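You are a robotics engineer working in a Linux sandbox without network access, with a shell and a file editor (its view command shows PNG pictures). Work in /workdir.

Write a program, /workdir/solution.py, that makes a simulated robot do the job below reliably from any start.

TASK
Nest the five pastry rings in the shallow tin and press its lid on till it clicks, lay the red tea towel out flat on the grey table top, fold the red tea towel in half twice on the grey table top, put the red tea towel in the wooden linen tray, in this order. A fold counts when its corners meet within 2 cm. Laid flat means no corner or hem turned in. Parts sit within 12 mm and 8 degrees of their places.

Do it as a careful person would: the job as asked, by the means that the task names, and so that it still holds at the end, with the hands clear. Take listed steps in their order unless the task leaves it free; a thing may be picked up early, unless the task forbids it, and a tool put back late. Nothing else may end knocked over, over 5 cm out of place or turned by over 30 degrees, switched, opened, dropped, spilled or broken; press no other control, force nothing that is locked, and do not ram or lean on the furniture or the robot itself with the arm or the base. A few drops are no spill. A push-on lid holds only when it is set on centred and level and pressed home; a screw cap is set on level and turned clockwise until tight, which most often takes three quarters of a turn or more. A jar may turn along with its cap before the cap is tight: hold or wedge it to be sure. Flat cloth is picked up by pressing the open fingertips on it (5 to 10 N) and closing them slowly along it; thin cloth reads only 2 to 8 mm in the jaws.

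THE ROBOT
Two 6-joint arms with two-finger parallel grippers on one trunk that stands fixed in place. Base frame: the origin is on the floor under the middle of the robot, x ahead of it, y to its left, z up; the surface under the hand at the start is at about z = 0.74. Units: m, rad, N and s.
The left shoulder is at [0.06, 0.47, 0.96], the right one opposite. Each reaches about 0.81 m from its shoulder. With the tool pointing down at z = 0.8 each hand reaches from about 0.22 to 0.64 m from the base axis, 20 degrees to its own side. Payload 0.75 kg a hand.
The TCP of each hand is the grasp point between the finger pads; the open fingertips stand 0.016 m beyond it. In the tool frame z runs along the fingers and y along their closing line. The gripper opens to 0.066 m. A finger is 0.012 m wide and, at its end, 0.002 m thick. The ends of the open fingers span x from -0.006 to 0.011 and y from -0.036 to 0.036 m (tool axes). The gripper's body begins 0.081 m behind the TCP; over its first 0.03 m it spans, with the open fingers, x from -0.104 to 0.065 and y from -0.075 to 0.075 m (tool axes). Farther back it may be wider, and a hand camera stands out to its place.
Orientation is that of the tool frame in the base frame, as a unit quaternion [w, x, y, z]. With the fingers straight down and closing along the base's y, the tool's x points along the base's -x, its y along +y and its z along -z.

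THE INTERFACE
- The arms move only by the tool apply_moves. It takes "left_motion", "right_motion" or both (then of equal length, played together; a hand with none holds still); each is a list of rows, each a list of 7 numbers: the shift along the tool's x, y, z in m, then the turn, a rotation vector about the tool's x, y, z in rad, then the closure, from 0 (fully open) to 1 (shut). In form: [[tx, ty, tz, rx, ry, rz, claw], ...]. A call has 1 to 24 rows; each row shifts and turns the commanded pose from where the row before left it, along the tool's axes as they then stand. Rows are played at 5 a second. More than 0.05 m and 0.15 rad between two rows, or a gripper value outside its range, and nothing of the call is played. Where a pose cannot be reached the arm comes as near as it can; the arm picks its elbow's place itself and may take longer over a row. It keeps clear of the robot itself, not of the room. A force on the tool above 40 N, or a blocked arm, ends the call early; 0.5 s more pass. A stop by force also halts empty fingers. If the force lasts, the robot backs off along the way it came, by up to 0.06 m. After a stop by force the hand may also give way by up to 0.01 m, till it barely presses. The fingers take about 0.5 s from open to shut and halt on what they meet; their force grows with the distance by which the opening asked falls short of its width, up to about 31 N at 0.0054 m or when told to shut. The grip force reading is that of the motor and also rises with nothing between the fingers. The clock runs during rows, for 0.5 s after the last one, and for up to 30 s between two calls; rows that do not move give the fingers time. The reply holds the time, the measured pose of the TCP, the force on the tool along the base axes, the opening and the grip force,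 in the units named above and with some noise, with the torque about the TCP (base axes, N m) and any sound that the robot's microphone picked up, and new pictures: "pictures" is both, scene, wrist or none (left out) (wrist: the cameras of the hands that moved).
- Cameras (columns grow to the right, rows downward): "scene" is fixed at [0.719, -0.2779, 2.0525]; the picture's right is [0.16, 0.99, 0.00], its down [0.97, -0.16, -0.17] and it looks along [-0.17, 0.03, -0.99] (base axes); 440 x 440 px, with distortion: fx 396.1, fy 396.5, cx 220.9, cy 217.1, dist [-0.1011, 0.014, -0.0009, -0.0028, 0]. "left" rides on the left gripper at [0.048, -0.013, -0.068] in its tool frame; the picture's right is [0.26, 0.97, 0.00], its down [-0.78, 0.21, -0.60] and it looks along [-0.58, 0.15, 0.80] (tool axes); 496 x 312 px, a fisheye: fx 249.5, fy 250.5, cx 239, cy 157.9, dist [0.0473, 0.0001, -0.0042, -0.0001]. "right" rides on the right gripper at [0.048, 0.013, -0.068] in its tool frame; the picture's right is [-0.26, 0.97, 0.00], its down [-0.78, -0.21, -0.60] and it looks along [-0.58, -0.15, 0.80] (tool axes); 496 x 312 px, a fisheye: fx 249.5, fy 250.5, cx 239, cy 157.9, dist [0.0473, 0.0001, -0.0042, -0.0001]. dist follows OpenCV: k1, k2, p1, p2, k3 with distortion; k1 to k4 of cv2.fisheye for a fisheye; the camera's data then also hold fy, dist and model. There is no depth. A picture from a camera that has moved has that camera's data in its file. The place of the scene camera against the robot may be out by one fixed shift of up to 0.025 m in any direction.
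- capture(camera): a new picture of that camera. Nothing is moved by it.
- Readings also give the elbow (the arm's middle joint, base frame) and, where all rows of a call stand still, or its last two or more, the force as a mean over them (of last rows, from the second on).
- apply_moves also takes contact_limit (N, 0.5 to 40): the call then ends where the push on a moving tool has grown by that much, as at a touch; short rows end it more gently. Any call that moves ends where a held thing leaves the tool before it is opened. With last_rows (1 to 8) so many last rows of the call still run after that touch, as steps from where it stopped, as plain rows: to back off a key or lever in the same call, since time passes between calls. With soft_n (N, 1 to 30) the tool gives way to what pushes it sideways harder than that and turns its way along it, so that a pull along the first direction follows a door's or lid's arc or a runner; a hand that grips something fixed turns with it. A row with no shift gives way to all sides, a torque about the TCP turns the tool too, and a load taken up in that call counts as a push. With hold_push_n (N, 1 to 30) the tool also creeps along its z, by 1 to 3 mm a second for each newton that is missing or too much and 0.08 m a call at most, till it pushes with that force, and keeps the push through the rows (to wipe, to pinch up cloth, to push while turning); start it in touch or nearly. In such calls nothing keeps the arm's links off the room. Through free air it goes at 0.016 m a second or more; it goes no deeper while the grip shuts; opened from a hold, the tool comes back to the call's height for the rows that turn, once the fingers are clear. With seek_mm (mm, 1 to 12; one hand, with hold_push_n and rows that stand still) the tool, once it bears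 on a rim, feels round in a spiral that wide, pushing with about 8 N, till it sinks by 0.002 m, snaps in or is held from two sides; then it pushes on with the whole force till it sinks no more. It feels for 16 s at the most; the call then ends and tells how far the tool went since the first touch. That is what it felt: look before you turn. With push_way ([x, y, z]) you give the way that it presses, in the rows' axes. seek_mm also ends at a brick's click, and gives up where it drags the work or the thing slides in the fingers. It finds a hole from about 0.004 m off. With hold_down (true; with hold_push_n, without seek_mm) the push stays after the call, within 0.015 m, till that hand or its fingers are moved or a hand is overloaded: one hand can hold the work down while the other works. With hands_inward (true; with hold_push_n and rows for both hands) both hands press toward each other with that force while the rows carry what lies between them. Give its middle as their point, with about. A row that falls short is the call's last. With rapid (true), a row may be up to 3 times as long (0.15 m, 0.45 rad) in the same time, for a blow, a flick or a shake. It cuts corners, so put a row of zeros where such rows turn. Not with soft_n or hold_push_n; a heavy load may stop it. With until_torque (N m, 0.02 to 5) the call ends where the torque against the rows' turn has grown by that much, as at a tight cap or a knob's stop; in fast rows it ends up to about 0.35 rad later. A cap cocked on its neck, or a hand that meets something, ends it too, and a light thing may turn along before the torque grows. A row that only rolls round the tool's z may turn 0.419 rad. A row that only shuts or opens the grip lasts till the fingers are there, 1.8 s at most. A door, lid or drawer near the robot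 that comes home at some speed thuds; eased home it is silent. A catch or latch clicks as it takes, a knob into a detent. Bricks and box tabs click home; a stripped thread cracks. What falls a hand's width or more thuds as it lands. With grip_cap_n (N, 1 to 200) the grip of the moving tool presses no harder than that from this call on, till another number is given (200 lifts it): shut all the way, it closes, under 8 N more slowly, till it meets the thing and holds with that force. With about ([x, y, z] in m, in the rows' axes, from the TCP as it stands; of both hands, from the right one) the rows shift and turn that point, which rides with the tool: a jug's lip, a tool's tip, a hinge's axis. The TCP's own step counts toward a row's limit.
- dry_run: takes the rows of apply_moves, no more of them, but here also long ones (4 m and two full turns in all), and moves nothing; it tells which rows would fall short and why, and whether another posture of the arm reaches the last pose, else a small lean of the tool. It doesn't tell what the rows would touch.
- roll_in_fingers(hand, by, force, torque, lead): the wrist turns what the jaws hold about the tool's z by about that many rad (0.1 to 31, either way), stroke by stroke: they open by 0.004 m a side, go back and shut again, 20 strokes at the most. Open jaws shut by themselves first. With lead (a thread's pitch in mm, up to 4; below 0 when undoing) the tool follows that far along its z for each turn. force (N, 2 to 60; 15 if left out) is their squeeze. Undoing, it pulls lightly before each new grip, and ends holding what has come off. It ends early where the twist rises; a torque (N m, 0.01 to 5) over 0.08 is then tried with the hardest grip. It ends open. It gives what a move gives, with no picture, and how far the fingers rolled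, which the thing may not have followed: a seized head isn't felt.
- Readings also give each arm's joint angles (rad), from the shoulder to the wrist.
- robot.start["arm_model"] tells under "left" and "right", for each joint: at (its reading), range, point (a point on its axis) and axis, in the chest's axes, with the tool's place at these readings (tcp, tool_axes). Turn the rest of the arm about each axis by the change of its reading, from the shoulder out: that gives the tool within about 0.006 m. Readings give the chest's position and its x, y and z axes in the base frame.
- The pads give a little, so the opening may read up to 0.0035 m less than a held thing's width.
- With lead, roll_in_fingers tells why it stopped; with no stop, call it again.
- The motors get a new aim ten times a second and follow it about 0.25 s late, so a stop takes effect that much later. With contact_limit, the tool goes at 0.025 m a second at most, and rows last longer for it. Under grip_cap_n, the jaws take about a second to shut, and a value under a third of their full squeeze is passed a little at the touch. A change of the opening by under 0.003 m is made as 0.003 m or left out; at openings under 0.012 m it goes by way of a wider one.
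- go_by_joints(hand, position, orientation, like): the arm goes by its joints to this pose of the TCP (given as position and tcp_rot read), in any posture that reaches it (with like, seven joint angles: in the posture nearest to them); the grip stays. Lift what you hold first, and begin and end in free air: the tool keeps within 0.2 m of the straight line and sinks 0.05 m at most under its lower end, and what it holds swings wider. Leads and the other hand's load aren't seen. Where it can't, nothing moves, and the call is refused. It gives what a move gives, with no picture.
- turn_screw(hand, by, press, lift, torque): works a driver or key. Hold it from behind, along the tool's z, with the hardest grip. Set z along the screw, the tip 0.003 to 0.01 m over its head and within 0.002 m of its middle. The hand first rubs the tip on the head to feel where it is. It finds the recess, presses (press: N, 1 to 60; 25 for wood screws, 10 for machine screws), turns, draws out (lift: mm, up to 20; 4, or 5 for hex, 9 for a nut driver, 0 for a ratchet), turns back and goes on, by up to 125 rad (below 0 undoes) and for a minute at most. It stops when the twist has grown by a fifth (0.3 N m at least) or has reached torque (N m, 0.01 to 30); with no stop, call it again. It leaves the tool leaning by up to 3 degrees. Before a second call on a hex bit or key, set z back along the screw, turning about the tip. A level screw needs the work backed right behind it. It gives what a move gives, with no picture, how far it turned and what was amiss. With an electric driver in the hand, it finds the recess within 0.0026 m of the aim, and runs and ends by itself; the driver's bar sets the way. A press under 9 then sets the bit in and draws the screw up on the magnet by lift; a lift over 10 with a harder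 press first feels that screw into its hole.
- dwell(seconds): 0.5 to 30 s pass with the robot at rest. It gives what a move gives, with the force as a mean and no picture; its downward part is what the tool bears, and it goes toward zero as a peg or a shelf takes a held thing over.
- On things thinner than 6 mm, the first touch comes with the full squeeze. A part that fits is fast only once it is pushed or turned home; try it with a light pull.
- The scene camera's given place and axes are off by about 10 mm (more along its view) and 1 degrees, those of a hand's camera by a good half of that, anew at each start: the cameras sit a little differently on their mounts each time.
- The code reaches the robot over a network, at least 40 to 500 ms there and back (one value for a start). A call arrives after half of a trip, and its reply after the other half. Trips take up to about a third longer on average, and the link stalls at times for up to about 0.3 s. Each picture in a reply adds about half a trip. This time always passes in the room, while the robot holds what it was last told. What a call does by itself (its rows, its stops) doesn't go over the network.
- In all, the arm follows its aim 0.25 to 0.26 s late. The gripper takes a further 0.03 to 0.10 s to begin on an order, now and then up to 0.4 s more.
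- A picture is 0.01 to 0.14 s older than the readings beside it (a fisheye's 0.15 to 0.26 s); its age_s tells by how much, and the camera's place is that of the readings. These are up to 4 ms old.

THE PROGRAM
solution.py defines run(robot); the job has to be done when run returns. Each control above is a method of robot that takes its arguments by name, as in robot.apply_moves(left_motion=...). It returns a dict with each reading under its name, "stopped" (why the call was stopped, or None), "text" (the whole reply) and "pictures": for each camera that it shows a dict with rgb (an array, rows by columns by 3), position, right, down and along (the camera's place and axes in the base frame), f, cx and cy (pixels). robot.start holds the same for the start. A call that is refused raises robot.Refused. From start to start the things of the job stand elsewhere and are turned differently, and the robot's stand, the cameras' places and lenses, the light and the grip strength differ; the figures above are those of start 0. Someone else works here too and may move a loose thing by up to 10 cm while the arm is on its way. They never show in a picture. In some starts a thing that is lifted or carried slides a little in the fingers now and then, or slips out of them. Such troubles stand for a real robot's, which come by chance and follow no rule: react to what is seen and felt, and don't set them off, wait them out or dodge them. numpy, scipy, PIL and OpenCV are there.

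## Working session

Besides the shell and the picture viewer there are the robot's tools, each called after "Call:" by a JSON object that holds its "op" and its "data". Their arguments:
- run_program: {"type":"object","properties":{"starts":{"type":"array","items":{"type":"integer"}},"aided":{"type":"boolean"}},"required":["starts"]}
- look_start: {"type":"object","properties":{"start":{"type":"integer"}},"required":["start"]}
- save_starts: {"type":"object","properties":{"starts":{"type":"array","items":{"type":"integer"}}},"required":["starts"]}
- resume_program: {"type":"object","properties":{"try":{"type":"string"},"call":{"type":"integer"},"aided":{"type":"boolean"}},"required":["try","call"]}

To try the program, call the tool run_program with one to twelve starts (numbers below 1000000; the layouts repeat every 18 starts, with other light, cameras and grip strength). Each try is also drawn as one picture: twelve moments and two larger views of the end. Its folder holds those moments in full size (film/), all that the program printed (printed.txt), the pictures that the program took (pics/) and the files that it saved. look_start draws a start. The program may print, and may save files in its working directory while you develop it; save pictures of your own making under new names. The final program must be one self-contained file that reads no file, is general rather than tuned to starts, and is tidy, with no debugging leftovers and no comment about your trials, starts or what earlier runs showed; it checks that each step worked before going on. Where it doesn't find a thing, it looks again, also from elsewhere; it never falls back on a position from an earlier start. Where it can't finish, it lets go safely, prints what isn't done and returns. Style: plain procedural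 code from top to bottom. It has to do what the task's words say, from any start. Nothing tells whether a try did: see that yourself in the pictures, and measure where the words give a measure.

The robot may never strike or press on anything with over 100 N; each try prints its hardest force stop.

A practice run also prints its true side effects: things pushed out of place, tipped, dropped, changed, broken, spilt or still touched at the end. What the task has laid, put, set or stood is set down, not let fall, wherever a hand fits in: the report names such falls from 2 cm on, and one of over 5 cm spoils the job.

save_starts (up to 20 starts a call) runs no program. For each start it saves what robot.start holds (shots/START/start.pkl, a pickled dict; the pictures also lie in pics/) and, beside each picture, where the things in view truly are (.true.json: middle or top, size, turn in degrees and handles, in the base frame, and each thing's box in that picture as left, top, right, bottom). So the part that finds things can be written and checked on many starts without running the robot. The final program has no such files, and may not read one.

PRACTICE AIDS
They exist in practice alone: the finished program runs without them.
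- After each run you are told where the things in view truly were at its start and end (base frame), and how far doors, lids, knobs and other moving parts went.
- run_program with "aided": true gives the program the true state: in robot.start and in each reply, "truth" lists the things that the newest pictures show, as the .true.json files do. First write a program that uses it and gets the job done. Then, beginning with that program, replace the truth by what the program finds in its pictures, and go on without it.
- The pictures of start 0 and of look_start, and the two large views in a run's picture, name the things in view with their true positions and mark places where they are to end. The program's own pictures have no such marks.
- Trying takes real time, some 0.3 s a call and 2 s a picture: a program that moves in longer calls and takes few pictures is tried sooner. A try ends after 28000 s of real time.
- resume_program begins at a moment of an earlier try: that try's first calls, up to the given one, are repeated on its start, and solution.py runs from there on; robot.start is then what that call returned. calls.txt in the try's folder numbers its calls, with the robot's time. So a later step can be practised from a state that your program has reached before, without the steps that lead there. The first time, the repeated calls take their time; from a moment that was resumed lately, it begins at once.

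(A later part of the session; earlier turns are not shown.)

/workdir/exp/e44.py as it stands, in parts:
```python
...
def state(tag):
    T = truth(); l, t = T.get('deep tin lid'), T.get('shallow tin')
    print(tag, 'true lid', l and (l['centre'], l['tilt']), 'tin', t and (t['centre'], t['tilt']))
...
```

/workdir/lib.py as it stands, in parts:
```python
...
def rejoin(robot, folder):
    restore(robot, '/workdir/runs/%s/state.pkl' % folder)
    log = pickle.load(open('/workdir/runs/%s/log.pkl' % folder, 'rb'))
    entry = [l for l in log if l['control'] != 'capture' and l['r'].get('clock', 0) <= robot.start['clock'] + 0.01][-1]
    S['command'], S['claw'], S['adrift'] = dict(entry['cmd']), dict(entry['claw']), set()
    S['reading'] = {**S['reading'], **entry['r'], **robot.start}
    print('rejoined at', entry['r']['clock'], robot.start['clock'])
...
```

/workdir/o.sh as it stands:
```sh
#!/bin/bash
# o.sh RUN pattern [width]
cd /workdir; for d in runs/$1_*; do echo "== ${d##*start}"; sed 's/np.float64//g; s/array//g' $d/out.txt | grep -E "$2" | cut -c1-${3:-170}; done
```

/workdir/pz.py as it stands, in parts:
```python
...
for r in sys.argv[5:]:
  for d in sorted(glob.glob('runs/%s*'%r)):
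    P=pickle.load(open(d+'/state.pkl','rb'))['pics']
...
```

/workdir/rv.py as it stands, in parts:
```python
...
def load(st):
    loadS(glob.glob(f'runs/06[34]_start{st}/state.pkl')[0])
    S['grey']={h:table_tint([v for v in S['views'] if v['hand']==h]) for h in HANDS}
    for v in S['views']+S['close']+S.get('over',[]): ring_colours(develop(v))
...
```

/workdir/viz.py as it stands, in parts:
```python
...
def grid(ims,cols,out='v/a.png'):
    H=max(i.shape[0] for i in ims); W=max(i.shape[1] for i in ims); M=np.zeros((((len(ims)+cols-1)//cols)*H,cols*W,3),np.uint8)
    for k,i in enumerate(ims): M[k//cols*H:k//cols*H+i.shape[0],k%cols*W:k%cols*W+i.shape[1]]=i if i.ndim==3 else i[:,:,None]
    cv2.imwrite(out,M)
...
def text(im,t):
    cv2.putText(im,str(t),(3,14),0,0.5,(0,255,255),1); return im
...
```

Call:
{"op": "run_program", "data": {"starts": [36,37,38,41,42,44,45,48], "aided": true}}

```text
start 36: the program ran to its end; ended at 242 s after 125 calls; force stops 0; side effects: linen tray was pushed out of place; picture: runs/102_start36/film.png
truly, at the start (base frame, m): shallow tin middle [0.339, 0.064, 0.759], turned 12.0 degrees; purple pastry ring middle [0.43, 0.159, 0.767], turned 83.0 degrees; blue pastry ring middle [0.223, 0.054, 0.767], turned -85.0 degrees; green pastry ring middle [0.226, 0.109, 0.767], turned 100.0 degrees; yellow pastry ring middle [0.298, 0.187, 0.767], turned 65.0 degrees; red pastry ring middle [0.439, 0.094, 0.767], turned 114.0 degrees; deep tin lid middle [0.594, 0.084, 0.772], turned 84.0 degrees; red tea towel middle [0.387, -0.171, 0.757], its own corners [[0.265, -0.097, 0.77], [0.3, -0.291, 0.741], [0.528, -0.259, 0.755], [0.511, -0.104, 0.741]], 25% lying open; grey table top top [0.548, -0.173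, 0.74], turned -90.0 degrees; linen tray top [0.399, -0.49, 0.746], turned -100.0 degrees; pastry board middle [0.311, 0.111, 0.746], turned -85.0 degrees; wooden linen tray middle [0.399, -0.49, 0.757], turned -100.0 degrees; wooden coaster middle [0.548, 0.128, 0.744], turned -83.0 degrees
truly, at the end (base frame, m): shallow tin middle [0.339, 0.064, 0.759], turned 12.0 degrees; purple pastry ring middle [0.43, 0.159, 0.767], turned 83.0 degrees; blue pastry ring middle [0.223, 0.054, 0.767], turned -85.0 degrees; green pastry ring middle [0.226, 0.109, 0.767], turned 100.0 degrees; yellow pastry ring middle [0.298, 0.187, 0.767], turned 65.0 degrees; red pastry ring middle [0.439, 0.094, 0.767], turned 114.0 degrees; deep tin lid middle [0.594, 0.084, 0.772], turned 84.0 degrees; red tea towel middle [0.419, -0.177, 0.744], its own corners [[0.234, -0.277, 0.741], [0.564, -0.222, 0.753], [0.591, -0.315, 0.741], [0.243, -0.282, 0.742]], 52% lying open; grey table top top [0.548, -0.173, 0.74], turned -90.0 degrees; linen tray top [0.392, -0.587, 0.746], turned -95.0 degrees; wooden coaster middle [0.548, 0.128, 0.744], turned -83.0 degrees; pastry board middle [0.311, 0.111, 0.746], turned -85.0 degrees; icing leaflet middle [0.837, -0.403, 0.873], turned -90.0 degrees; candle leaflet middle [0.837, 0.057, 0.873], turned -90.0 degrees; wooden linen tray middle [0.392, -0.587, 0.757], turned -95.0 degrees; blue washing tub middle [0.536, 0.331, 0.772], turned -89.0 degrees

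start 37: the program ran to its end; ended at 349 s after 202 calls; force stops 0; side effects: none; picture: runs/102_start37/film.png
truly, at the start (base frame, m): shallow tin middle [0.378, 0.142, 0.759], turned -90.0 degrees; purple pastry ring middle [0.481, 0.174, 0.767], turned -34.0 degrees; blue pastry ring middle [0.491, 0.275, 0.767], turned 20.0 degrees; green pastry ring middle [0.259, 0.188, 0.767], turned 95.0 degrees; yellow pastry ring middle [0.355, 0.245, 0.767], turned -156.0 degrees; red pastry ring middle [0.512, 0.09, 0.762], turned 91.0 degrees; deep tin lid middle [0.641, 0.168, 0.773], turned 68.0 degrees; red tea towel middle [0.437, -0.121, 0.757], its own corners [[0.315, -0.047, 0.77], [0.35, -0.241, 0.741], [0.578, -0.209, 0.755], [0.561, -0.054, 0.741]], 25% lying open; grey table top top [0.598, -0.123, 0.74], turned -90.0 degrees; linen tray top [0.438, -0.451, 0.746], turned -74.0 degrees; pastry board middle [0.378, 0.187, 0.746], turned -90.0 degrees; wooden linen tray middle [0.438, -0.451, 0.757], turned -74.0 degrees
truly, at the end (base frame, m): shallow tin middle [0.378, 0.142, 0.759], turned -90.0 degrees; purple pastry ring middle [0.481, 0.174, 0.767], turned -34.0 degrees; blue pastry ring middle [0.491, 0.275, 0.767], turned 20.0 degrees; yellow pastry ring middle [0.355, 0.245, 0.767], turned -156.0 degrees; red pastry ring middle [0.51, 0.089, 0.762], turned 91.0 degrees; deep tin lid middle [0.641, 0.168, 0.773], turned 68.0 degrees; red tea towel middle [0.426, -0.426, 0.752], its own corners [[0.28, -0.363, 0.747], [0.306, -0.373, 0.758], [0.324, -0.382, 0.757], [0.295, -0.354, 0.749]], 26% lying open; grey table top top [0.598, -0.123, 0.74], turned -90.0 degrees; linen tray top [0.438, -0.445, 0.746],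 turned -81.0 degrees; wooden linen tray middle [0.438, -0.445, 0.757], turned -81.0 degrees; pastry board middle [0.378, 0.187, 0.746], turned -90.0 degrees; wooden coaster middle [0.585, 0.177, 0.744], turned -87.0 degrees; blue washing tub middle [0.618, 0.392, 0.772], turned -90.0 degrees

start 38: the program ran to its end; ended at 296 s after 148 calls; force stops 0; side effects: linen tray was pushed out of place; picture: runs/102_start38/film.png
truly, at the start (base frame, m): shallow tin middle [0.259, 0.143, 0.759], turned 101.0 degrees; purple pastry ring middle [0.431, 0.162, 0.767], turned -24.0 degrees; blue pastry ring middle [0.413, 0.212, 0.767], turned 146.0 degrees; green pastry ring middle [0.266, 0.226, 0.767], turned 68.0 degrees; yellow pastry ring middle [0.345, 0.186, 0.767], turned -91.0 degrees; red pastry ring middle [0.366, 0.052, 0.767], turned 147.0 degrees; deep tin lid middle [0.546, 0.066, 0.773], turned -76.0 degrees; red tea towel middle [0.387, -0.171, 0.757], its own corners [[0.265, -0.097, 0.77], [0.3, -0.291, 0.741], [0.528, -0.259, 0.755], [0.511, -0.104, 0.741]], 25% lying open; grey table top top [0.548, -0.173, 0.74], turned -90.0 degrees; linen tray top [0.385, -0.451, 0.746], turned -92.0 degrees; pastry board middle [0.339, 0.131, 0.746], turned -91.0 degrees; wooden coaster middle [0.554, 0.122, 0.744], turned -100.0 degrees; wooden linen tray middle [0.385, -0.451, 0.757], turned -92.0 degrees; blue washing tub middle [0.568, 0.342, 0.772], turned -90.0 degrees
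truly, at the end (base frame, m): shallow tin middle [0.259, 0.143, 0.759], turned 101.0 degrees; purple pastry ring middle [0.431, 0.162, 0.767], turned -24.0 degrees; blue pastry ring middle [0.413, 0.212, 0.767], turned 146.0 degrees; green pastry ring middle [0.266, 0.226, 0.767], turned 68.0 degrees; yellow pastry ring middle [0.345, 0.186, 0.767], turned -91.0 degrees; red pastry ring middle [0.366, 0.052, 0.767], turned 147.0 degrees; deep tin lid middle [0.546, 0.066, 0.773], turned -76.0 degrees; red tea towel middle [0.421, -0.215, 0.743], its own corners [[0.208, 0.014, 0.741], [0.235, -0.301, 0.743], [0.616, -0.428, 0.775], [0.702, -0.113, 0.741]], 91% lying open; grey table top top [0.548, -0.173, 0.74], turned -90.0 degrees; pastry board middle [0.339, 0.131, 0.746], turned -91.0 degrees; blue washing tub middle [0.568, 0.342, 0.772], turned -90.0 degrees; wooden coaster middle [0.554, 0.122, 0.744], turned -100.0 degrees; wooden linen tray middle [0.385, -0.534, 0.757], turned -90.0 degrees

start 41: the program ran to its end; ended at 358 s after 199 calls; force stops 0; side effects: none; picture: runs/102_start41/film.png
truly, at the start (base frame, m): shallow tin middle [0.338, 0.166, 0.759], turned -108.0 degrees; purple pastry ring middle [0.456, 0.371, 0.752], turned 179.0 degrees; blue pastry ring middle [0.243, 0.141, 0.761], turned 46.0 degrees; green pastry ring middle [0.257, 0.271, 0.767], turned -37.0 degrees; yellow pastry ring middle [0.371, 0.332, 0.767], turned -79.0 degrees; red pastry ring middle [0.486, 0.227, 0.767], turned -75.0 degrees; deep tin lid middle [0.625, 0.229, 0.771], turned 159.0 degrees; red tea towel middle [0.437, -0.071, 0.757], its own corners [[0.315, 0.003, 0.77], [0.35, -0.191, 0.741], [0.578, -0.159,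 0.755], [0.561, -0.004, 0.741]], 25% lying open; grey table top top [0.598, -0.073, 0.74], turned -90.0 degrees; linen tray top [0.438, -0.357, 0.746], turned -74.0 degrees; pastry board middle [0.376, 0.244, 0.746], turned -92.0 degrees; wooden coaster middle [0.585, 0.176, 0.744], turned -92.0 degrees; wooden linen tray middle [0.438, -0.357, 0.757], turned -74.0 degrees; blue washing tub middle [0.618, 0.442, 0.772], turned -90.0 degrees
truly, at the end (base frame, m): shallow tin middle [0.338, 0.166, 0.759], turned -108.0 degrees; purple pastry ring middle [0.456, 0.371, 0.752], turned 179.0 degrees; blue pastry ring middle [0.243, 0.141, 0.761], turned 46.0 degrees; green pastry ring middle [0.257, 0.271, 0.767], turned -37.0 degrees; yellow pastry ring middle [0.371, 0.332, 0.767], turned -79.0 degrees; red pastry ring middle [0.486, 0.227, 0.767], turned -75.0 degrees; deep tin lid middle [0.625, 0.229, 0.771], turned 159.0 degrees; red tea towel middle [0.44, -0.35, 0.754], its own corners [[0.304, -0.304, 0.749], [0.309, -0.292, 0.748], [0.308, -0.303, 0.759], [0.301, -0.303, 0.747]], 24% lying open; grey table top top [0.598, -0.073, 0.74], turned -90.0 degrees; linen tray top [0.441, -0.354, 0.746], turned -84.0 degrees; wooden linen tray middle [0.441, -0.354, 0.757], turned -84.0 degrees; pastry board middle [0.376, 0.244, 0.746], turned -92.0 degrees; wooden coaster middle [0.585, 0.176, 0.744], turned -92.0 degrees; blue washing tub middle [0.618, 0.442, 0.772], turned -90.0 degrees

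start 42: the program ran to its end; ended at 352 s after 190 calls; force stops 0; side effects: none; picture: runs/102_start42/film.png
truly, at the start (base frame, m): shallow tin middle [0.354, 0.111, 0.759], turned -103.0 degrees; purple pastry ring middle [0.514, 0.174, 0.752], turned -89.0 degrees; blue pastry ring middle [0.43, 0.274, 0.767], turned -86.0 degrees; green pastry ring middle [0.248, 0.197, 0.767], turned 59.0 degrees; yellow pastry ring middle [0.365, 0.294, 0.762], turned -95.0 degrees; red pastry ring middle [0.472, 0.095, 0.767], turned -122.0 degrees; deep tin lid middle [0.616, 0.169, 0.775], turned 26.0 degrees; red tea towel middle [0.437, -0.121, 0.757], its own corners [[0.315, -0.047, 0.77], [0.35, -0.241, 0.741], [0.578, -0.209, 0.755], [0.561, -0.054, 0.741]], 25% lying open; grey table top top [0.598, -0.123, 0.74], turned -90.0 degrees; linen tray top [0.451, -0.472, 0.746], turned -106.0 degrees; wooden linen tray middle [0.451, -0.472, 0.757], turned -106.0 degrees
truly, at the end (base frame, m): shallow tin middle [0.354, 0.111, 0.759], turned -103.0 degrees; purple pastry ring middle [0.514, 0.174, 0.752], turned -89.0 degrees; blue pastry ring middle [0.43, 0.274, 0.767], turned -86.0 degrees; yellow pastry ring middle [0.365, 0.294, 0.762], turned -95.0 degrees; red pastry ring middle [0.472, 0.095, 0.767], turned -122.0 degrees; deep tin lid middle [0.616, 0.169, 0.775], turned 26.0 degrees; red tea towel middle [0.447, -0.453, 0.751], its own corners [[0.325, -0.352, 0.747], [0.358, -0.371, 0.76], [0.352, -0.37, 0.768], [0.343, -0.351, 0.748]], 26% lying open; grey table top top [0.598, -0.123, 0.74], turned -90.0 degrees; linen tray top [0.454, -0.464, 0.746], turned -99.0 degrees; wooden linen tray middle [0.454, -0.464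, 0.757], turned -99.0 degrees; pastry board middle [0.361, 0.183, 0.746], turned -88.0 degrees; wooden coaster middle [0.593, 0.146, 0.744], turned -71.0 degrees; blue washing tub middle [0.618, 0.392, 0.772], turned -90.0 degrees

start 44: the program ran to its end; ended at 407 s after 195 calls; force stops 0; side effects: none; picture: runs/102_start44/film.png
truly, at the start (base frame, m): shallow tin middle [0.366, 0.179, 0.759], turned -88.0 degrees; purple pastry ring middle [0.493, 0.307, 0.767], turned 92.0 degrees; blue pastry ring middle [0.278, 0.152, 0.767], turned 23.0 degrees; green pastry ring middle [0.437, 0.336, 0.762], turned 56.0 degrees; yellow pastry ring middle [0.27, 0.272, 0.767], turned -86.0 degrees; red pastry ring middle [0.499, 0.171, 0.767], turned -44.0 degrees; deep tin lid middle [0.632, 0.175, 0.773], turned -2.0 degrees; red tea towel middle [0.437, -0.071, 0.757], its own corners [[0.315, 0.003, 0.77], [0.35, -0.191, 0.741], [0.578, -0.159, 0.755], [0.561, -0.004, 0.741]], 25% lying open; grey table top top [0.598, -0.073, 0.74], turned -90.0 degrees; linen tray top [0.421, -0.427, 0.746], turned -108.0 degrees; pastry board middle [0.364, 0.224, 0.746], turned -88.0 degrees; wooden coaster middle [0.572, 0.179, 0.744], turned -100.0 degrees
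truly, at the end (base frame, m): shallow tin middle [0.366, 0.179, 0.759], turned -88.0 degrees; purple pastry ring middle [0.493, 0.307, 0.767], turned 92.0 degrees; blue pastry ring middle [0.278, 0.152, 0.767], turned 23.0 degrees; green pastry ring middle [0.437, 0.336, 0.762], turned 56.0 degrees; yellow pastry ring middle [0.27, 0.272, 0.767], turned -86.0 degrees; red pastry ring middle [0.499, 0.171, 0.767], turned -44.0 degrees; deep tin lid middle [0.632, 0.175, 0.773], turned -2.0 degrees; red tea towel middle [0.405, -0.412, 0.752], its own corners [[0.282, -0.333, 0.748], [0.312, -0.312, 0.759], [0.32, -0.312, 0.767], [0.287, -0.336, 0.747]], 26% lying open; grey table top top [0.598, -0.073, 0.74], turned -90.0 degrees; linen tray top [0.421, -0.423, 0.746], turned -100.0 degrees; wooden linen tray middle [0.421, -0.423, 0.757], turned -100.0 degrees; pastry board middle [0.364, 0.224, 0.746], turned -88.0 degrees; wooden coaster middle [0.572, 0.179, 0.744], turned -100.0 degrees

start 45: the program ran to its end; ended at 446 s after 233 calls; force stops 0; side effects: none; picture: runs/102_start45/film.png
truly, at the start (base frame, m): shallow tin middle [0.371, 0.085, 0.757], turned -116.0 degrees; purple pastry ring middle [0.408, 0.191, 0.767], turned 13.0 degrees; blue pastry ring middle [0.28, 0.094, 0.767], turned -166.0 degrees; green pastry ring middle [0.308, 0.259, 0.767], turned -14.0 degrees; yellow pastry ring middle [0.332, 0.179, 0.767], turned -163.0 degrees; red pastry ring middle [0.502, 0.132, 0.767], turned 20.0 degrees; deep tin lid middle [0.632, 0.151, 0.772], turned -173.0 degrees; red tea towel middle [0.437, -0.121, 0.757], its own corners [[0.315, -0.047, 0.77], [0.35, -0.241, 0.741], [0.578, -0.209, 0.755],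 [0.561, -0.054, 0.741]], 25% lying open; grey table top top [0.598, -0.123, 0.74], turned -90.0 degrees; linen tray top [0.411, -0.522, 0.746], turned -81.0 degrees; wooden linen tray middle [0.411, -0.522, 0.757], turned -81.0 degrees; pastry board middle [0.378, 0.187, 0.746], turned -90.0 degrees
truly, at the end (base frame, m): shallow tin middle [0.371, 0.085, 0.757], turned -116.0 degrees; purple pastry ring middle [0.408, 0.191, 0.767], turned 13.0 degrees; blue pastry ring middle [0.28, 0.094, 0.767], turned -166.0 degrees; green pastry ring middle [0.308, 0.259, 0.767], turned -14.0 degrees; yellow pastry ring middle [0.332, 0.179, 0.767], turned -163.0 degrees; red pastry ring middle [0.502, 0.132, 0.767], turned 20.0 degrees; deep tin lid middle [0.632, 0.151, 0.772], turned -173.0 degrees; red tea towel middle [0.404, -0.113, 0.746], its own corners [[0.259, -0.082, 0.741], [0.287, -0.041, 0.752], [0.287, -0.12, 0.755], [0.267, -0.077, 0.742]], 25% lying open; grey table top top [0.598, -0.123, 0.74], turned -90.0 degrees; linen tray top [0.412, -0.518, 0.746], turned -82.0 degrees; pastry board middle [0.378, 0.187, 0.746], turned -90.0 degrees; blue washing tub middle [0.586, 0.382, 0.772], turned -91.0 degrees

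start 48: the program ran to its end; ended at 426 s after 231 calls; force stops 0; side effects: none; picture: runs/102_start48/film.png
truly, at the start (base frame, m): shallow tin middle [0.381, 0.109, 0.759], turned 143.0 degrees; purple pastry ring middle [0.295, 0.259, 0.767], turned -95.0 degrees; blue pastry ring middle [0.294, 0.105, 0.767], turned 61.0 degrees; green pastry ring middle [0.239, 0.279, 0.763], turned -2.0 degrees; yellow pastry ring middle [0.378, 0.242, 0.767], turned 103.0 degrees; red pastry ring middle [0.262, 0.198, 0.767], turned 162.0 degrees; deep tin lid middle [0.567, 0.167, 0.775], turned -17.0 degrees; red tea towel middle [0.437, -0.121, 0.757], its own corners [[0.315, -0.047, 0.77], [0.35, -0.241, 0.741], [0.578, -0.209, 0.755], [0.561, -0.054, 0.741]], 25% lying open; grey table top top [0.598, -0.123, 0.74], turned -90.0 degrees; linen tray top [0.424, -0.471, 0.746], turned -84.0 degrees; pastry board middle [0.357, 0.174, 0.746], turned -94.0 degrees; wooden linen tray middle [0.424, -0.471, 0.757], turned -84.0 degrees; wooden coaster middle [0.59, 0.167, 0.744], turned -114.0 degrees
truly, at the end (base frame, m): shallow tin middle [0.381, 0.109, 0.759], turned 143.0 degrees; purple pastry ring middle [0.295, 0.259, 0.767], turned -95.0 degrees; blue pastry ring middle [0.294, 0.105, 0.767], turned 61.0 degrees; green pastry ring middle [0.239, 0.279, 0.763], turned -2.0 degrees; yellow pastry ring middle [0.378, 0.242, 0.767], turned 103.0 degrees; red pastry ring middle [0.262, 0.198, 0.767], turned 162.0 degrees; deep tin lid middle [0.567, 0.167, 0.775], turned -17.0 degrees; red tea towel middle [0.428, -0.473, 0.752], its own corners [[0.282, -0.413, 0.747], [0.308, -0.395, 0.756], [0.322, -0.413, 0.758], [0.305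, -0.402, 0.747]], 26% lying open; grey table top top [0.598, -0.123, 0.74], turned -90.0 degrees; linen tray top [0.428, -0.469, 0.746], turned -87.0 degrees; wooden linen tray middle [0.428, -0.469, 0.757], turned -87.0 degrees; pastry board middle [0.357, 0.174, 0.746], turned -94.0 degrees; wooden coaster middle [0.59, 0.167, 0.744], turned -114.0 degrees; blue washing tub middle [0.605, 0.388, 0.772], turned -92.0 degrees
```

```bash
cd /workdir; ./o.sh 102 'FOLD1|STACK (FOLD2|TRAY|spun)|Error|Trouble|fell short|scraped False|flat\?' 150
```

```text
== 36
[145.4] flat? [[0.207, -0.041], [0.223, -0.385], [0.71, -0.386], [0.725, -0.032]] sides [0.344 0.487 0.354 0.519] filled [1. 1. 1. 1.] area 0.99 score
[218.0] FOLD1 A-D [3, 11, -2] B-C [12, 8, 12] C [405, -382, 743] D [298, -70, 743] top 0.777 open 0.5 spread 339
    raise Trouble('a place is out of reach')
<run_path>.Trouble: a place is out of reach
== 37
[138.0] flat? [[0.237, 0.049], [0.252, -0.299], [0.759, -0.289], [0.757, 0.063]] sides [0.349 0.508 0.353 0.521] filled [1. 1. 1. 1.] area 1.03 scores
[188.4] FOLD1 A-D [-9, -4, -1] B-C [-9, 19, 7] C [333, -321, 741] D [314, 31, 742] top 0.76 open 0.5 spread 353
[269.1] STACK FOLD2 A,B,C from D [[6, -15, -2], [-4, 8, 10], [-3, 29, 12]] tips [11, 19, 94] spread 47
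[293.2] STACK spun A,B,C from D [[-14, -8, -2], [7, 5, 10], [26, 5, 13]] tips [87, -121, 41] spread 45
[343.7] STACK TRAY A,B,C from D [[-15, -9, -2], [11, -19, 9], [29, -28, 8]] tips [142, -145, 86] spread 49
== 38
[134.9] flat? [[0.232, -0.005], [0.235, -0.315], [0.664, -0.382], [0.713, -0.033]] sides [0.31  0.434 0.352 0.482] filled [0.   0.69 1.   1.  ] area 0
[192.1] a move fell short: ["row 4 (row 4: the arm would meet the robot's body; short by 0.004 m and 0.0 rad)"]
[192.9] a move fell short: ["row 1 (row 1: the arm would meet the robot's body; short by 0.006 m and 0.0 rad)"]
[210.4] flat? [[0.217, -0.0], [0.232, -0.343], [0.646, -0.4], [0.699, -0.053]] sides [0.343 0.418 0.352 0.485] filled [1. 1. 1. 1.] area 0.91 scores [
[277.4] a move fell short: ["row 4 (row 4: the arm would meet the robot's body; short by 0.004 m and 0.0 rad)"]
[295.2] flat? [[0.213, 0.018], [0.223, -0.336], [0.624, -0.436], [0.713, -0.109]] sides [0.354 0.413 0.339 0.517] filled [1.   0.94 1.   1.  ] area 0.
    raise Trouble('the towel would not lie flat')
<run_path>.Trouble: the towel would not lie flat
== 41
[141.3] flat? [[0.245, 0.082], [0.247, -0.267], [0.759, -0.267], [0.762, 0.085]] sides [0.349 0.512 0.352 0.517] filled [1. 1. 1. 1.] area 1.01 scores
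[179.8] a move fell short: ['row 6 (row 6: the arm is stretched; short by 0.004 m and 0.0 rad)']
[199.8] FOLD1 A-D [6, -4, 2] B-C [3, 21, 9] C [311, -288, 741] D [296, 64, 741] top 0.759 open 0.52 spread 352
[254.2] a move fell short: ["row 13 (row 13: the arm can't take that pose from this posture; short by 0.014 m and 0.087 rad)"]
[257.3] a move fell short: ['row 10 (row 10: joint 4 at its end (1 is at the shoulder); short by 0.003 m and 0.017 rad)']
[282.0] STACK FOLD2 A,B,C from D [[-2, 5, 1], [-15, 14, 0], [-13, 13, 14]] tips [-2, 35, 94] spread 23
[301.5] STACK spun A,B,C from D [[5, 3, 1], [11, 18, 0], [10, 13, 14]] tips [94, -115, 42] spread 22
[353.1] STACK TRAY A,B,C from D [[3, -1, 2], [8, 11, 1], [7, 0, 12]] tips [143, -102, 92] spread 16
== 42
[134.3] flat? [[0.255, 0.043], [0.256, -0.303], [0.766, -0.316], [0.775, 0.044]] sides [0.346 0.511 0.36  0.52 ] filled [1.   0.84 1.   1.  ] area 1.0
[192.9] FOLD1 A-D [-7, -9, -3] B-C [-7, 12, 0] C [334, -351, 741] D [293, 0, 744] top 0.76 open 0.51 spread 353
[274.0] STACK FOLD2 A,B,C from D [[8, -15, 0], [7, 23, 7], [-2, 12, 22]] tips [11, 19, 95] spread 39
[295.0] STACK spun A,B,C from D [[-17, -1, 0], [17, -17, 6], [10, -5, 23]] tips [19, -153, 46] spread 38
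[347.0] STACK TRAY A,B,C from D [[-18, -1, -1], [15, -20, 12], [9, -19, 20]] tips [101, -163, 85] spread 40
== 44
[159.6] flat? [[0.243, 0.069], [0.251, -0.281], [0.762, -0.273], [0.762, 0.078]] sides [0.35  0.511 0.352 0.519] filled [1. 1. 1. 1.] area 1.02 scores
[222.4] FOLD1 A-D [-3, 5, 0] B-C [-4, 24, 8] C [311, -281, 741] D [305, 72, 741] top 0.759 open 0.52 spread 358
[317.6] STACK FOLD2 A,B,C from D [[-7, -3, 0], [2, 18, 9], [-22, 28, 5]] tips [2, 26, 95] spread 36
[339.2] STACK spun A,B,C from D [[-1, 8, 0], [15, -8, 11], [35, 11, 10]] tips [20, -135, 47] spread 38
[399.9] STACK TRAY A,B,C from D [[-5, 3, 1], [25, 24, 12], [33, 24, 20]] tips [120, -139, 88] spread 47
== 45
[108.6] a move fell short: ['row 2 (row 2: the arm is stretched; short by 0.025 m and 0.07 rad)']
[152.9] flat? [[0.237, -0.001], [0.252, -0.327], [0.561, -0.347], [0.592, -0.001]] sides [0.327 0.31  0.347 0.355] filled [1.   0.98 1.   1.  ] area 0
[219.9] flat? [[0.24, 0.008], [0.254, -0.338], [0.744, -0.336], [0.746, 0.014]] sides [0.347 0.49  0.349 0.507] filled [1. 1. 1. 1.] area 1.00 scores 
[278.4] FOLD1 A-D [-1, -8, -1] B-C [0, 27, 6] C [366, -385, 741] D [291, -46, 742] top 0.768 open 0.5 spread 347
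[363.7] STACK FOLD2 A,B,C from D [[3, -9, -1], [-26, 28, 18], [46, 5, 19]] tips [26, 32, 94] spread 76
[388.5] STACK spun A,B,C from D [[-7, -5, -1], [20, 35, 13], [19, -46, 13]] tips [74, -112, 41] spread 81
[426.3] a move fell short: stopped in row 6 (right hand): the held thing left the tool; the commanded pose is now the measured one
[428.2] scraped False [('right', 0.012, 0.1)]
[438.8] STACK TRAY A,B,C from D [[-8, -5, -1], [20, 36, 10], [20, -43, 13]] tips [158, -481, 105] spread 79
== 48
[93.0] a move fell short: stopped in row 6 (right hand): the held thing left the tool; the commanded pose is now the measured one
[94.9] scraped False [('left', 0.0331, 0.0), ('right', 0.0327, 0.0)]
[174.0] flat? [[0.229, 0.051], [0.23, -0.298], [0.744, -0.3], [0.739, 0.049]] sides [0.348 0.514 0.349 0.51 ] filled [1.   0.85 1.   1.  ] area 1.00 s
[245.1] FOLD1 A-D [-1, -13, 0] B-C [-11, 12, 8] C [338, -351, 741] D [311, 0, 741] top 0.761 open 0.5 spread 352
[341.8] STACK FOLD2 A,B,C from D [[19, -21, 0], [-11, -6, 7], [-5, 21, 17]] tips [8, 22, 97] spread 51
[367.4] STACK spun A,B,C from D [[-20, -20, 0], [-7, 11, 7], [17, 6, 11]] tips [68, -119, 43] spread 47
[420.4] STACK TRAY A,B,C from D [[-23, -11, 0], [3, 7, 9], [17, -11, 11]] tips [130, -113, 96] spread 41
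```

```bash
cd /workdir && cat > pt.py <<'EOF'
import sys,glob,pickle
from viz import *
# pt.py cols scale 'tag[:hand],tag..' RUN...   (turned upright, last of each tag and hand)
cols=int(sys.argv[1]); sc=float(sys.argv[2]); ims=[]
for r in sys.argv[4:]:
  for d in sorted(glob.glob('runs/%s*'%r)):
    P=pickle.load(open(d+'/state.pkl','rb'))['pics']
    for t in sys.argv[3].split(','):
        tag,_,hand=t.partition(':'); m=[p for p in P if p.get('tag')==tag and p['hand'].startswith(hand)]
        im=m[-1]['rgb'][:312,:,::-1] if m else np.zeros((312,496,3),np.uint8)
        ims.append(text(cv2.resize(np.ascontiguousarray(im[::-1,::-1]),None,fx=sc,fy=sc,interpolation=cv2.INTER_AREA if sc<1 else cv2.INTER_CUBIC),'%s %s'%(d[5:].replace('_start','/'),t)))
grid(ims,cols)
EOF
./o.sh 102 'depth|hang A|near A|tips from|over A|fold 1 A|turned A|scraped 2|tails|drawn out A|STACK (over|released)' 120 | awk '!s[$0]++' | grep -vE "^== 38" | head -130 | cut -c1-115; python3 pt.py 4 0.8 'fold 1:l,fold 1:r' 102_start37 102_start41 102_start42 102_start44 102_start45 102_start48
```

```text
== 36
[94.2] depth flatten {'left': 46, 'right': 46}
[185.3] depth grip 1 {'left': 45, 'right': 49}
[193.0] hang A-D [-35, 12, 486] B-C [-92, 42, 468] C [328, -391, 773] D [271, -71, 743] top 1.245 open 0.11 spread 
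[201.6] near A-D [85, 6, 111] B-C [-21, 35, 117] C [405, -382, 743] D [298, -70, 741] top 0.863 open 0.49 spread 33
[204.6] hover A-D [52, -5, 50] B-C [24, 33, 61] C [405, -382, 743] D [298, -70, 741] top 0.807 open 0.49 spread 330
[208.9] over A-D [40, -5, 30] B-C [11, 33, 43] C [405, -382, 743] D [298, -70, 741] top 0.789 open 0.49 spread 330
[208.9] tips from corners [47. -1. 25.] [19. 30. 25.]
[221.7] fold 1 A-D [3, 11, -2] B-C [12, 8, 12] C [405, -382, 743] D [298, -70, 743] top 0.777 open 0.5 spread 339
[236.6] turned A-D [-9, 5, -1] B-C [-27, 93, 12] C [591, -315, 741] D [243, -282, 742] top 0.775 open 0.52 spread 3
== 37
[93.8] depth flatten {'left': 47, 'right': 48}
[162.5] depth grip 1 {'left': 49, 'right': 49}
[169.8] hang A-D [-24, 2, 478] B-C [-46, 54, 477] C [290, -321, 763] D [266, 23, 745] top 1.244 open 0.11 spread 57
[178.3] near A-D [65, -6, 101] B-C [56, 60, 118] C [332, -320, 741] D [314, 31, 742] top 0.863 open 0.5 spread 363
[181.1] hover A-D [48, -23, 42] B-C [38, 40, 60] C [332, -320, 741] D [314, 31, 742] top 0.805 open 0.49 spread 351
[184.7] over A-D [40, -24, 29] B-C [26, 40, 44] C [332, -320, 741] D [314, 31, 742] top 0.789 open 0.49 spread 351
[184.7] tips from corners [ 45. -27.  26.] [27. 36. 27.]
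[191.6] fold 1 A-D [-9, -4, -1] B-C [-9, 19, 7] C [333, -321, 741] D [314, 31, 742] top 0.76 open 0.5 spread 353
[206.8] turned A-D [6, -12, -2] B-C [-18, -10, 7] C [585, -194, 741] D [236, -238, 743] top 0.758 open 0.51 spread 
[237.5] depth grip 2 {'left': 46, 'right': 47}
[237.5] scraped 2 A-D [4, -10, -2] B-C [-9, -23, 16] C [546, -166, 767] D [246, -243, 743] top 0.791 open 0.48 spre
[237.5] tails [ -7. -10.  17.] [ 2. 13.  1.]
[240.8] drawn out A-D [5, -9, -2] B-C [-19, -22, 4] C [564, -169, 908] D [378, -237, 743] top 0.936 open 0.33 sprea
[249.1] over A-D [5, -9, -2] B-C [8, -24, 14] C [399, -191, 768] D [374, -238, 743] top 0.795 open 0.27 spread 65
[249.1] STACK over A,B,C from D [[5, -9, -2], [33, 23, 39], [25, 47, 25]] tips [32, 36, 24] spread 65
[253.1] STACK released A,B,C from D [[5, -11, -2], [1, 15, 16], [-2, 31, 16]] tips [20, -2, 91] spread 46
[93.8] depth flatten {'left': 44, 'right': 44}
[162.2] depth flatten {'left': 49, 'right': 47}
[248.1] depth flatten {'left': 46, 'right': 48}
== 41
[96.3] depth flatten {'left': 46, 'right': 49}
[167.5] depth grip 1 {'left': 45, 'right': 47}
[175.0] hang A-D [-10, -6, 481] B-C [-32, 46, 484] C [278, -296, 754] D [249, 51, 741] top 1.241 open 0.09 spread 5
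[183.0] near A-D [86, -18, 97] B-C [81, 43, 112] C [312, -288, 741] D [296, 64, 742] top 0.855 open 0.52 spread 355
[186.0] hover A-D [50, -24, 40] B-C [42, 37, 54] C [312, -288, 741] D [296, 64, 742] top 0.798 open 0.52 spread 352
[190.1] over A-D [37, -24, 25] B-C [26, 37, 36] C [312, -288, 741] D [296, 64, 742] top 0.78 open 0.52 spread 352
[190.1] tips from corners [ 43. -24.  21.] [29. 35. 24.]
[204.8] fold 1 A-D [6, -4, 2] B-C [3, 21, 9] C [311, -288, 741] D [296, 64, 741] top 0.759 open 0.52 spread 352
[216.8] turned A-D [3, 6, 2] B-C [-21, 2, 9] C [574, -185, 741] D [226, -222, 741] top 0.759 open 0.51 spread 350
[246.7] depth grip 2 {'left': 44, 'right': 48}
[246.7] scraped 2 A-D [3, 6, 2] B-C [-7, -7, 14] C [536, -156, 766] D [229, -216, 741] top 0.783 open 0.49 spread 3
[246.7] tails [-9. -2. 13.] [-2.  5. -1.]
[250.2] drawn out A-D [3, 6, 2] B-C [-12, -10, 6] C [553, -159, 900] D [322, -213, 741] top 0.922 open 0.39 spread 
[259.1] over A-D [2, 6, 2] B-C [1, -16, 9] C [344, -165, 770] D [323, -213, 741] top 0.782 open 0.26 spread 60
[259.1] STACK over A,B,C from D [[2, 6, 2], [22, 32, 38], [21, 48, 29]] tips [26, 42, 29] spread 60
[263.7] STACK released A,B,C from D [[-1, 5, 1], [-1, 29, 17], [1, 31, 25]] tips [9, 14, 98] spread 40
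== 42
[93.5] depth flatten {'left': 44, 'right': 49}
[165.7] depth grip 1 {'left': 45, 'right': 52}
[173.1] hang A-D [-37, -3, 487] B-C [-13, 63, 466] C [265, -348, 764] D [258, 3, 748] top 1.246 open 0.12 spread 58
[181.8] near A-D [73, -3, 108] B-C [57, 72, 107] C [334, -351, 741] D [294, 0, 744] top 0.864 open 0.51 spread 367
[184.7] hover A-D [37, -39, 54] B-C [37, 38, 50] C [334, -351, 741] D [294, 0, 744] top 0.807 open 0.5 spread 353
[188.3] over A-D [27, -38, 35] B-C [25, 38, 31] C [334, -351, 741] D [294, 0, 744] top 0.787 open 0.5 spread 353
[188.3] tips from corners [ 47. -23.  21.] [23. 39. 25.]
[196.3] fold 1 A-D [-7, -9, -3] B-C [-7, 12, 0] C [334, -351, 741] D [293, 0, 744] top 0.76 open 0.51 spread 353
[211.5] turned A-D [10, -9, -3] B-C [-10, -10, 0] C [586, -200, 741] D [237, -246, 744] top 0.759 open 0.51 spread 
[243.0] depth grip 2 {'left': 48, 'right': 43}
[243.0] scraped 2 A-D [6, -9, -3] B-C [-9, -12, 2] C [560, -174, 768] D [251, -252, 744] top 0.794 open 0.47 spread
[243.0] tails [-4. -0. -5.] [ 5. 12. -7.]
[246.1] drawn out A-D [7, -8, -3] B-C [-10, -12, 2] C [583, -173, 911] D [376, -263, 744] top 0.936 open 0.36 sprea
[254.8] over A-D [8, -9, -3] B-C [12, -11, 2] C [387, -219, 763] D [376, -264, 744] top 0.784 open 0.26 spread 58
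[254.8] STACK over A,B,C from D [[8, -9, -3], [23, 34, 21], [11, 45, 19]] tips [24, 34, 24] spread 58
[260.0] STACK released A,B,C from D [[9, -12, -3], [14, 30, 2], [1, 27, 20]] tips [13, -7, 91] spread 46
== 44
[103.7] depth flatten {'left': 49, 'right': 47}
[189.3] depth grip 1 {'left': 50, 'right': 48}
[197.5] hang A-D [-3, -10, 479] B-C [-24, 41, 485] C [267, -290, 749] D [246, 55, 741] top 1.237 open 0.12 spread 5
[207.0] near A-D [74, -26, 104] B-C [70, 38, 111] C [311, -281, 741] D [306, 72, 742] top 0.863 open 0.51 spread 35
[211.5] hover A-D [50, -27, 48] B-C [32, 35, 54] C [311, -281, 741] D [306, 72, 742] top 0.807 open 0.51 spread 353
[217.0] over A-D [43, -27, 32] B-C [24, 35, 40] C [311, -281, 741] D [305, 72, 742] top 0.791 open 0.51 spread 353
[217.0] tips from corners [ 50. -28.  27.] [30. 35. 28.]
[226.3] fold 1 A-D [-3, 5, 0] B-C [-4, 24, 8] C [311, -281, 741] D [305, 72, 741] top 0.759 open 0.52 spread 358
[243.2] turned A-D [-5, -3, 0] B-C [-24, -6, 8] C [579, -186, 741] D [231, -239, 741] top 0.759 open 0.52 spread 35
[277.3] depth grip 2 {'left': 47, 'right': 48}
[277.3] scraped 2 A-D [-5, -3, 0] B-C [-8, -12, 19] C [541, -157, 767] D [239, -228, 741] top 0.795 open 0.47 sprea
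[277.3] tails [-12.  -8.  18.] [-4.  4. -1.]
[281.0] drawn out A-D [-5, -3, 0] B-C [-9, -10, 19] C [557, -155, 901] D [326, -212, 741] top 0.925 open 0.36 sprea
[293.1] over A-D [-5, -4, 0] B-C [4, -21, 13] C [337, -169, 766] D [326, -212, 741] top 0.794 open 0.23 spread 56
[293.1] STACK over A,B,C from D [[-5, -4, 0], [15, 22, 38], [11, 43, 25]] tips [20, 39, 26] spread 56
[298.8] STACK released A,B,C from D [[-5, -4, 0], [5, 20, 17], [-13, 35, 19]] tips [8, 6, 94] spread 44
== 45
[99.8] depth flatten {'left': 46, 'right': 48}
[182.0] depth flatten {'left': 45, 'right': 40}
[249.4] depth grip 1 {'left': 45, 'right': 43}
[257.0] hang A-D [-4, 39, 488] B-C [-65, 86, 442] C [304, -384, 782] D [249, -51, 741] top 1.251 open 0.1 spread 58
[266.3] near A-D [90, 30, 89] B-C [10, 85, 101] C [367, -384, 741] D [292, -46, 742] top 0.869 open 0.51 spread 379
[269.6] hover A-D [52, -11, 47] B-C [17, 42, 45] C [367, -384, 741] D [292, -47, 742] top 0.814 open 0.49 spread 34
[273.6] over A-D [46, -14, 35] B-C [7, 40, 27] C [367, -384, 741] D [291, -46, 742] top 0.796 open 0.49 spread 346
[273.6] tips from corners [ 47. -13.  22.] [21. 36. 26.]
[282.0] fold 1 A-D [-1, -8, -1] B-C [0, 27, 6] C [366, -385, 741] D [291, -46, 742] top 0.768 open 0.5 spread 347
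[298.0] turned A-D [7, -3, -1] B-C [-30, 36, 1] C [581, -232, 741] D [235, -251, 742] top 0.769 open 0.5 spread 347
[329.9] depth grip 2 {'left': 45, 'right': 51}
[329.9] scraped 2 A-D [6, -2, -1] B-C [3, 7, -7] C [546, -199, 764] D [240, -246, 742] top 0.783 open 0.47 spread 3
[329.9] tails [ 5.  4. -8.] [ 2. -3. -1.]
[333.5] drawn out A-D [4, -2, -1] B-C [7, 10, -4] C [560, -201, 901] D [342, -248, 742] top 0.928 open 0.37 spread 
[343.9] over A-D [3, -3, -1] B-C [1, 13, -2] C [372, -213, 766] D [346, -247, 742] top 0.787 open 0.26 spread 60
[343.9] STACK over A,B,C from D [[3, -3, -1], [27, 47, 22], [26, 34, 24]] tips [29, 33, 25] spread 60
[348.5] STACK released A,B,C from D [[3, -6, -1], [37, 40, 23], [44, 23, 23]] tips [11, 4, 93] spread 62
== 48
[126.6] depth flatten {'left': 48, 'right': 46}
[215.5] depth grip 1 {'left': 46, 'right': 46}
[223.4] hang A-D [-30, 7, 486] B-C [-62, 55, 475] C [304, -341, 764] D [273, -1, 742] top 1.242 open 0.11 spread 58
[232.7] near A-D [74, -2, 109] B-C [46, 66, 117] C [339, -352, 741] D [311, 1, 741] top 0.86 open 0.5 spread 370
[236.3] hover A-D [54, -32, 52] B-C [33, 34, 60] C [339, -352, 741] D [311, 1, 741] top 0.804 open 0.49 spread 354
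[241.0] over A-D [40, -27, 26] B-C [21, 34, 43] C [339, -351, 741] D [312, 0, 741] top 0.787 open 0.49 spread 352
[241.0] tips from corners [ 40. -23.  18.] [25. 37. 27.]
[248.6] fold 1 A-D [-1, -13, 0] B-C [-11, 12, 8] C [338, -351, 741] D [311, 0, 741] top 0.761 open 0.5 spread 352
[266.0] turned A-D [13, -3, 0] B-C [-9, -10, 9] C [572, -211, 741] D [223, -250, 741] top 0.759 open 0.5 spread 351
[304.4] depth grip 2 {'left': 45, 'right': 49}
[304.4] scraped 2 A-D [12, -6, 0] B-C [-14, -21, 23] C [541, -180, 760] D [228, -246, 741] top 0.796 open 0.48 spre
[304.4] tails [ -5. -10.  20.] [ 9. 11. -3.]
[308.0] drawn out A-D [13, -6, 0] B-C [-21, -25, 10] C [560, -179, 912] D [337, -245, 741] top 0.94 open 0.36 sprea
[317.9] over A-D [14, -8, 0] B-C [-1, -33, 9] C [361, -190, 774] D [340, -245, 741] top 0.795 open 0.25 spread 71
[317.9] STACK over A,B,C from D [[14, -8, 0], [20, 22, 42], [21, 55, 33]] tips [28, 37, 28] spread 71
[323.4] STACK released A,B,C from D [[16, -15, 0], [0, 9, 21], [-4, 23, 20]] tips [17, 0, 93] spread 47
```

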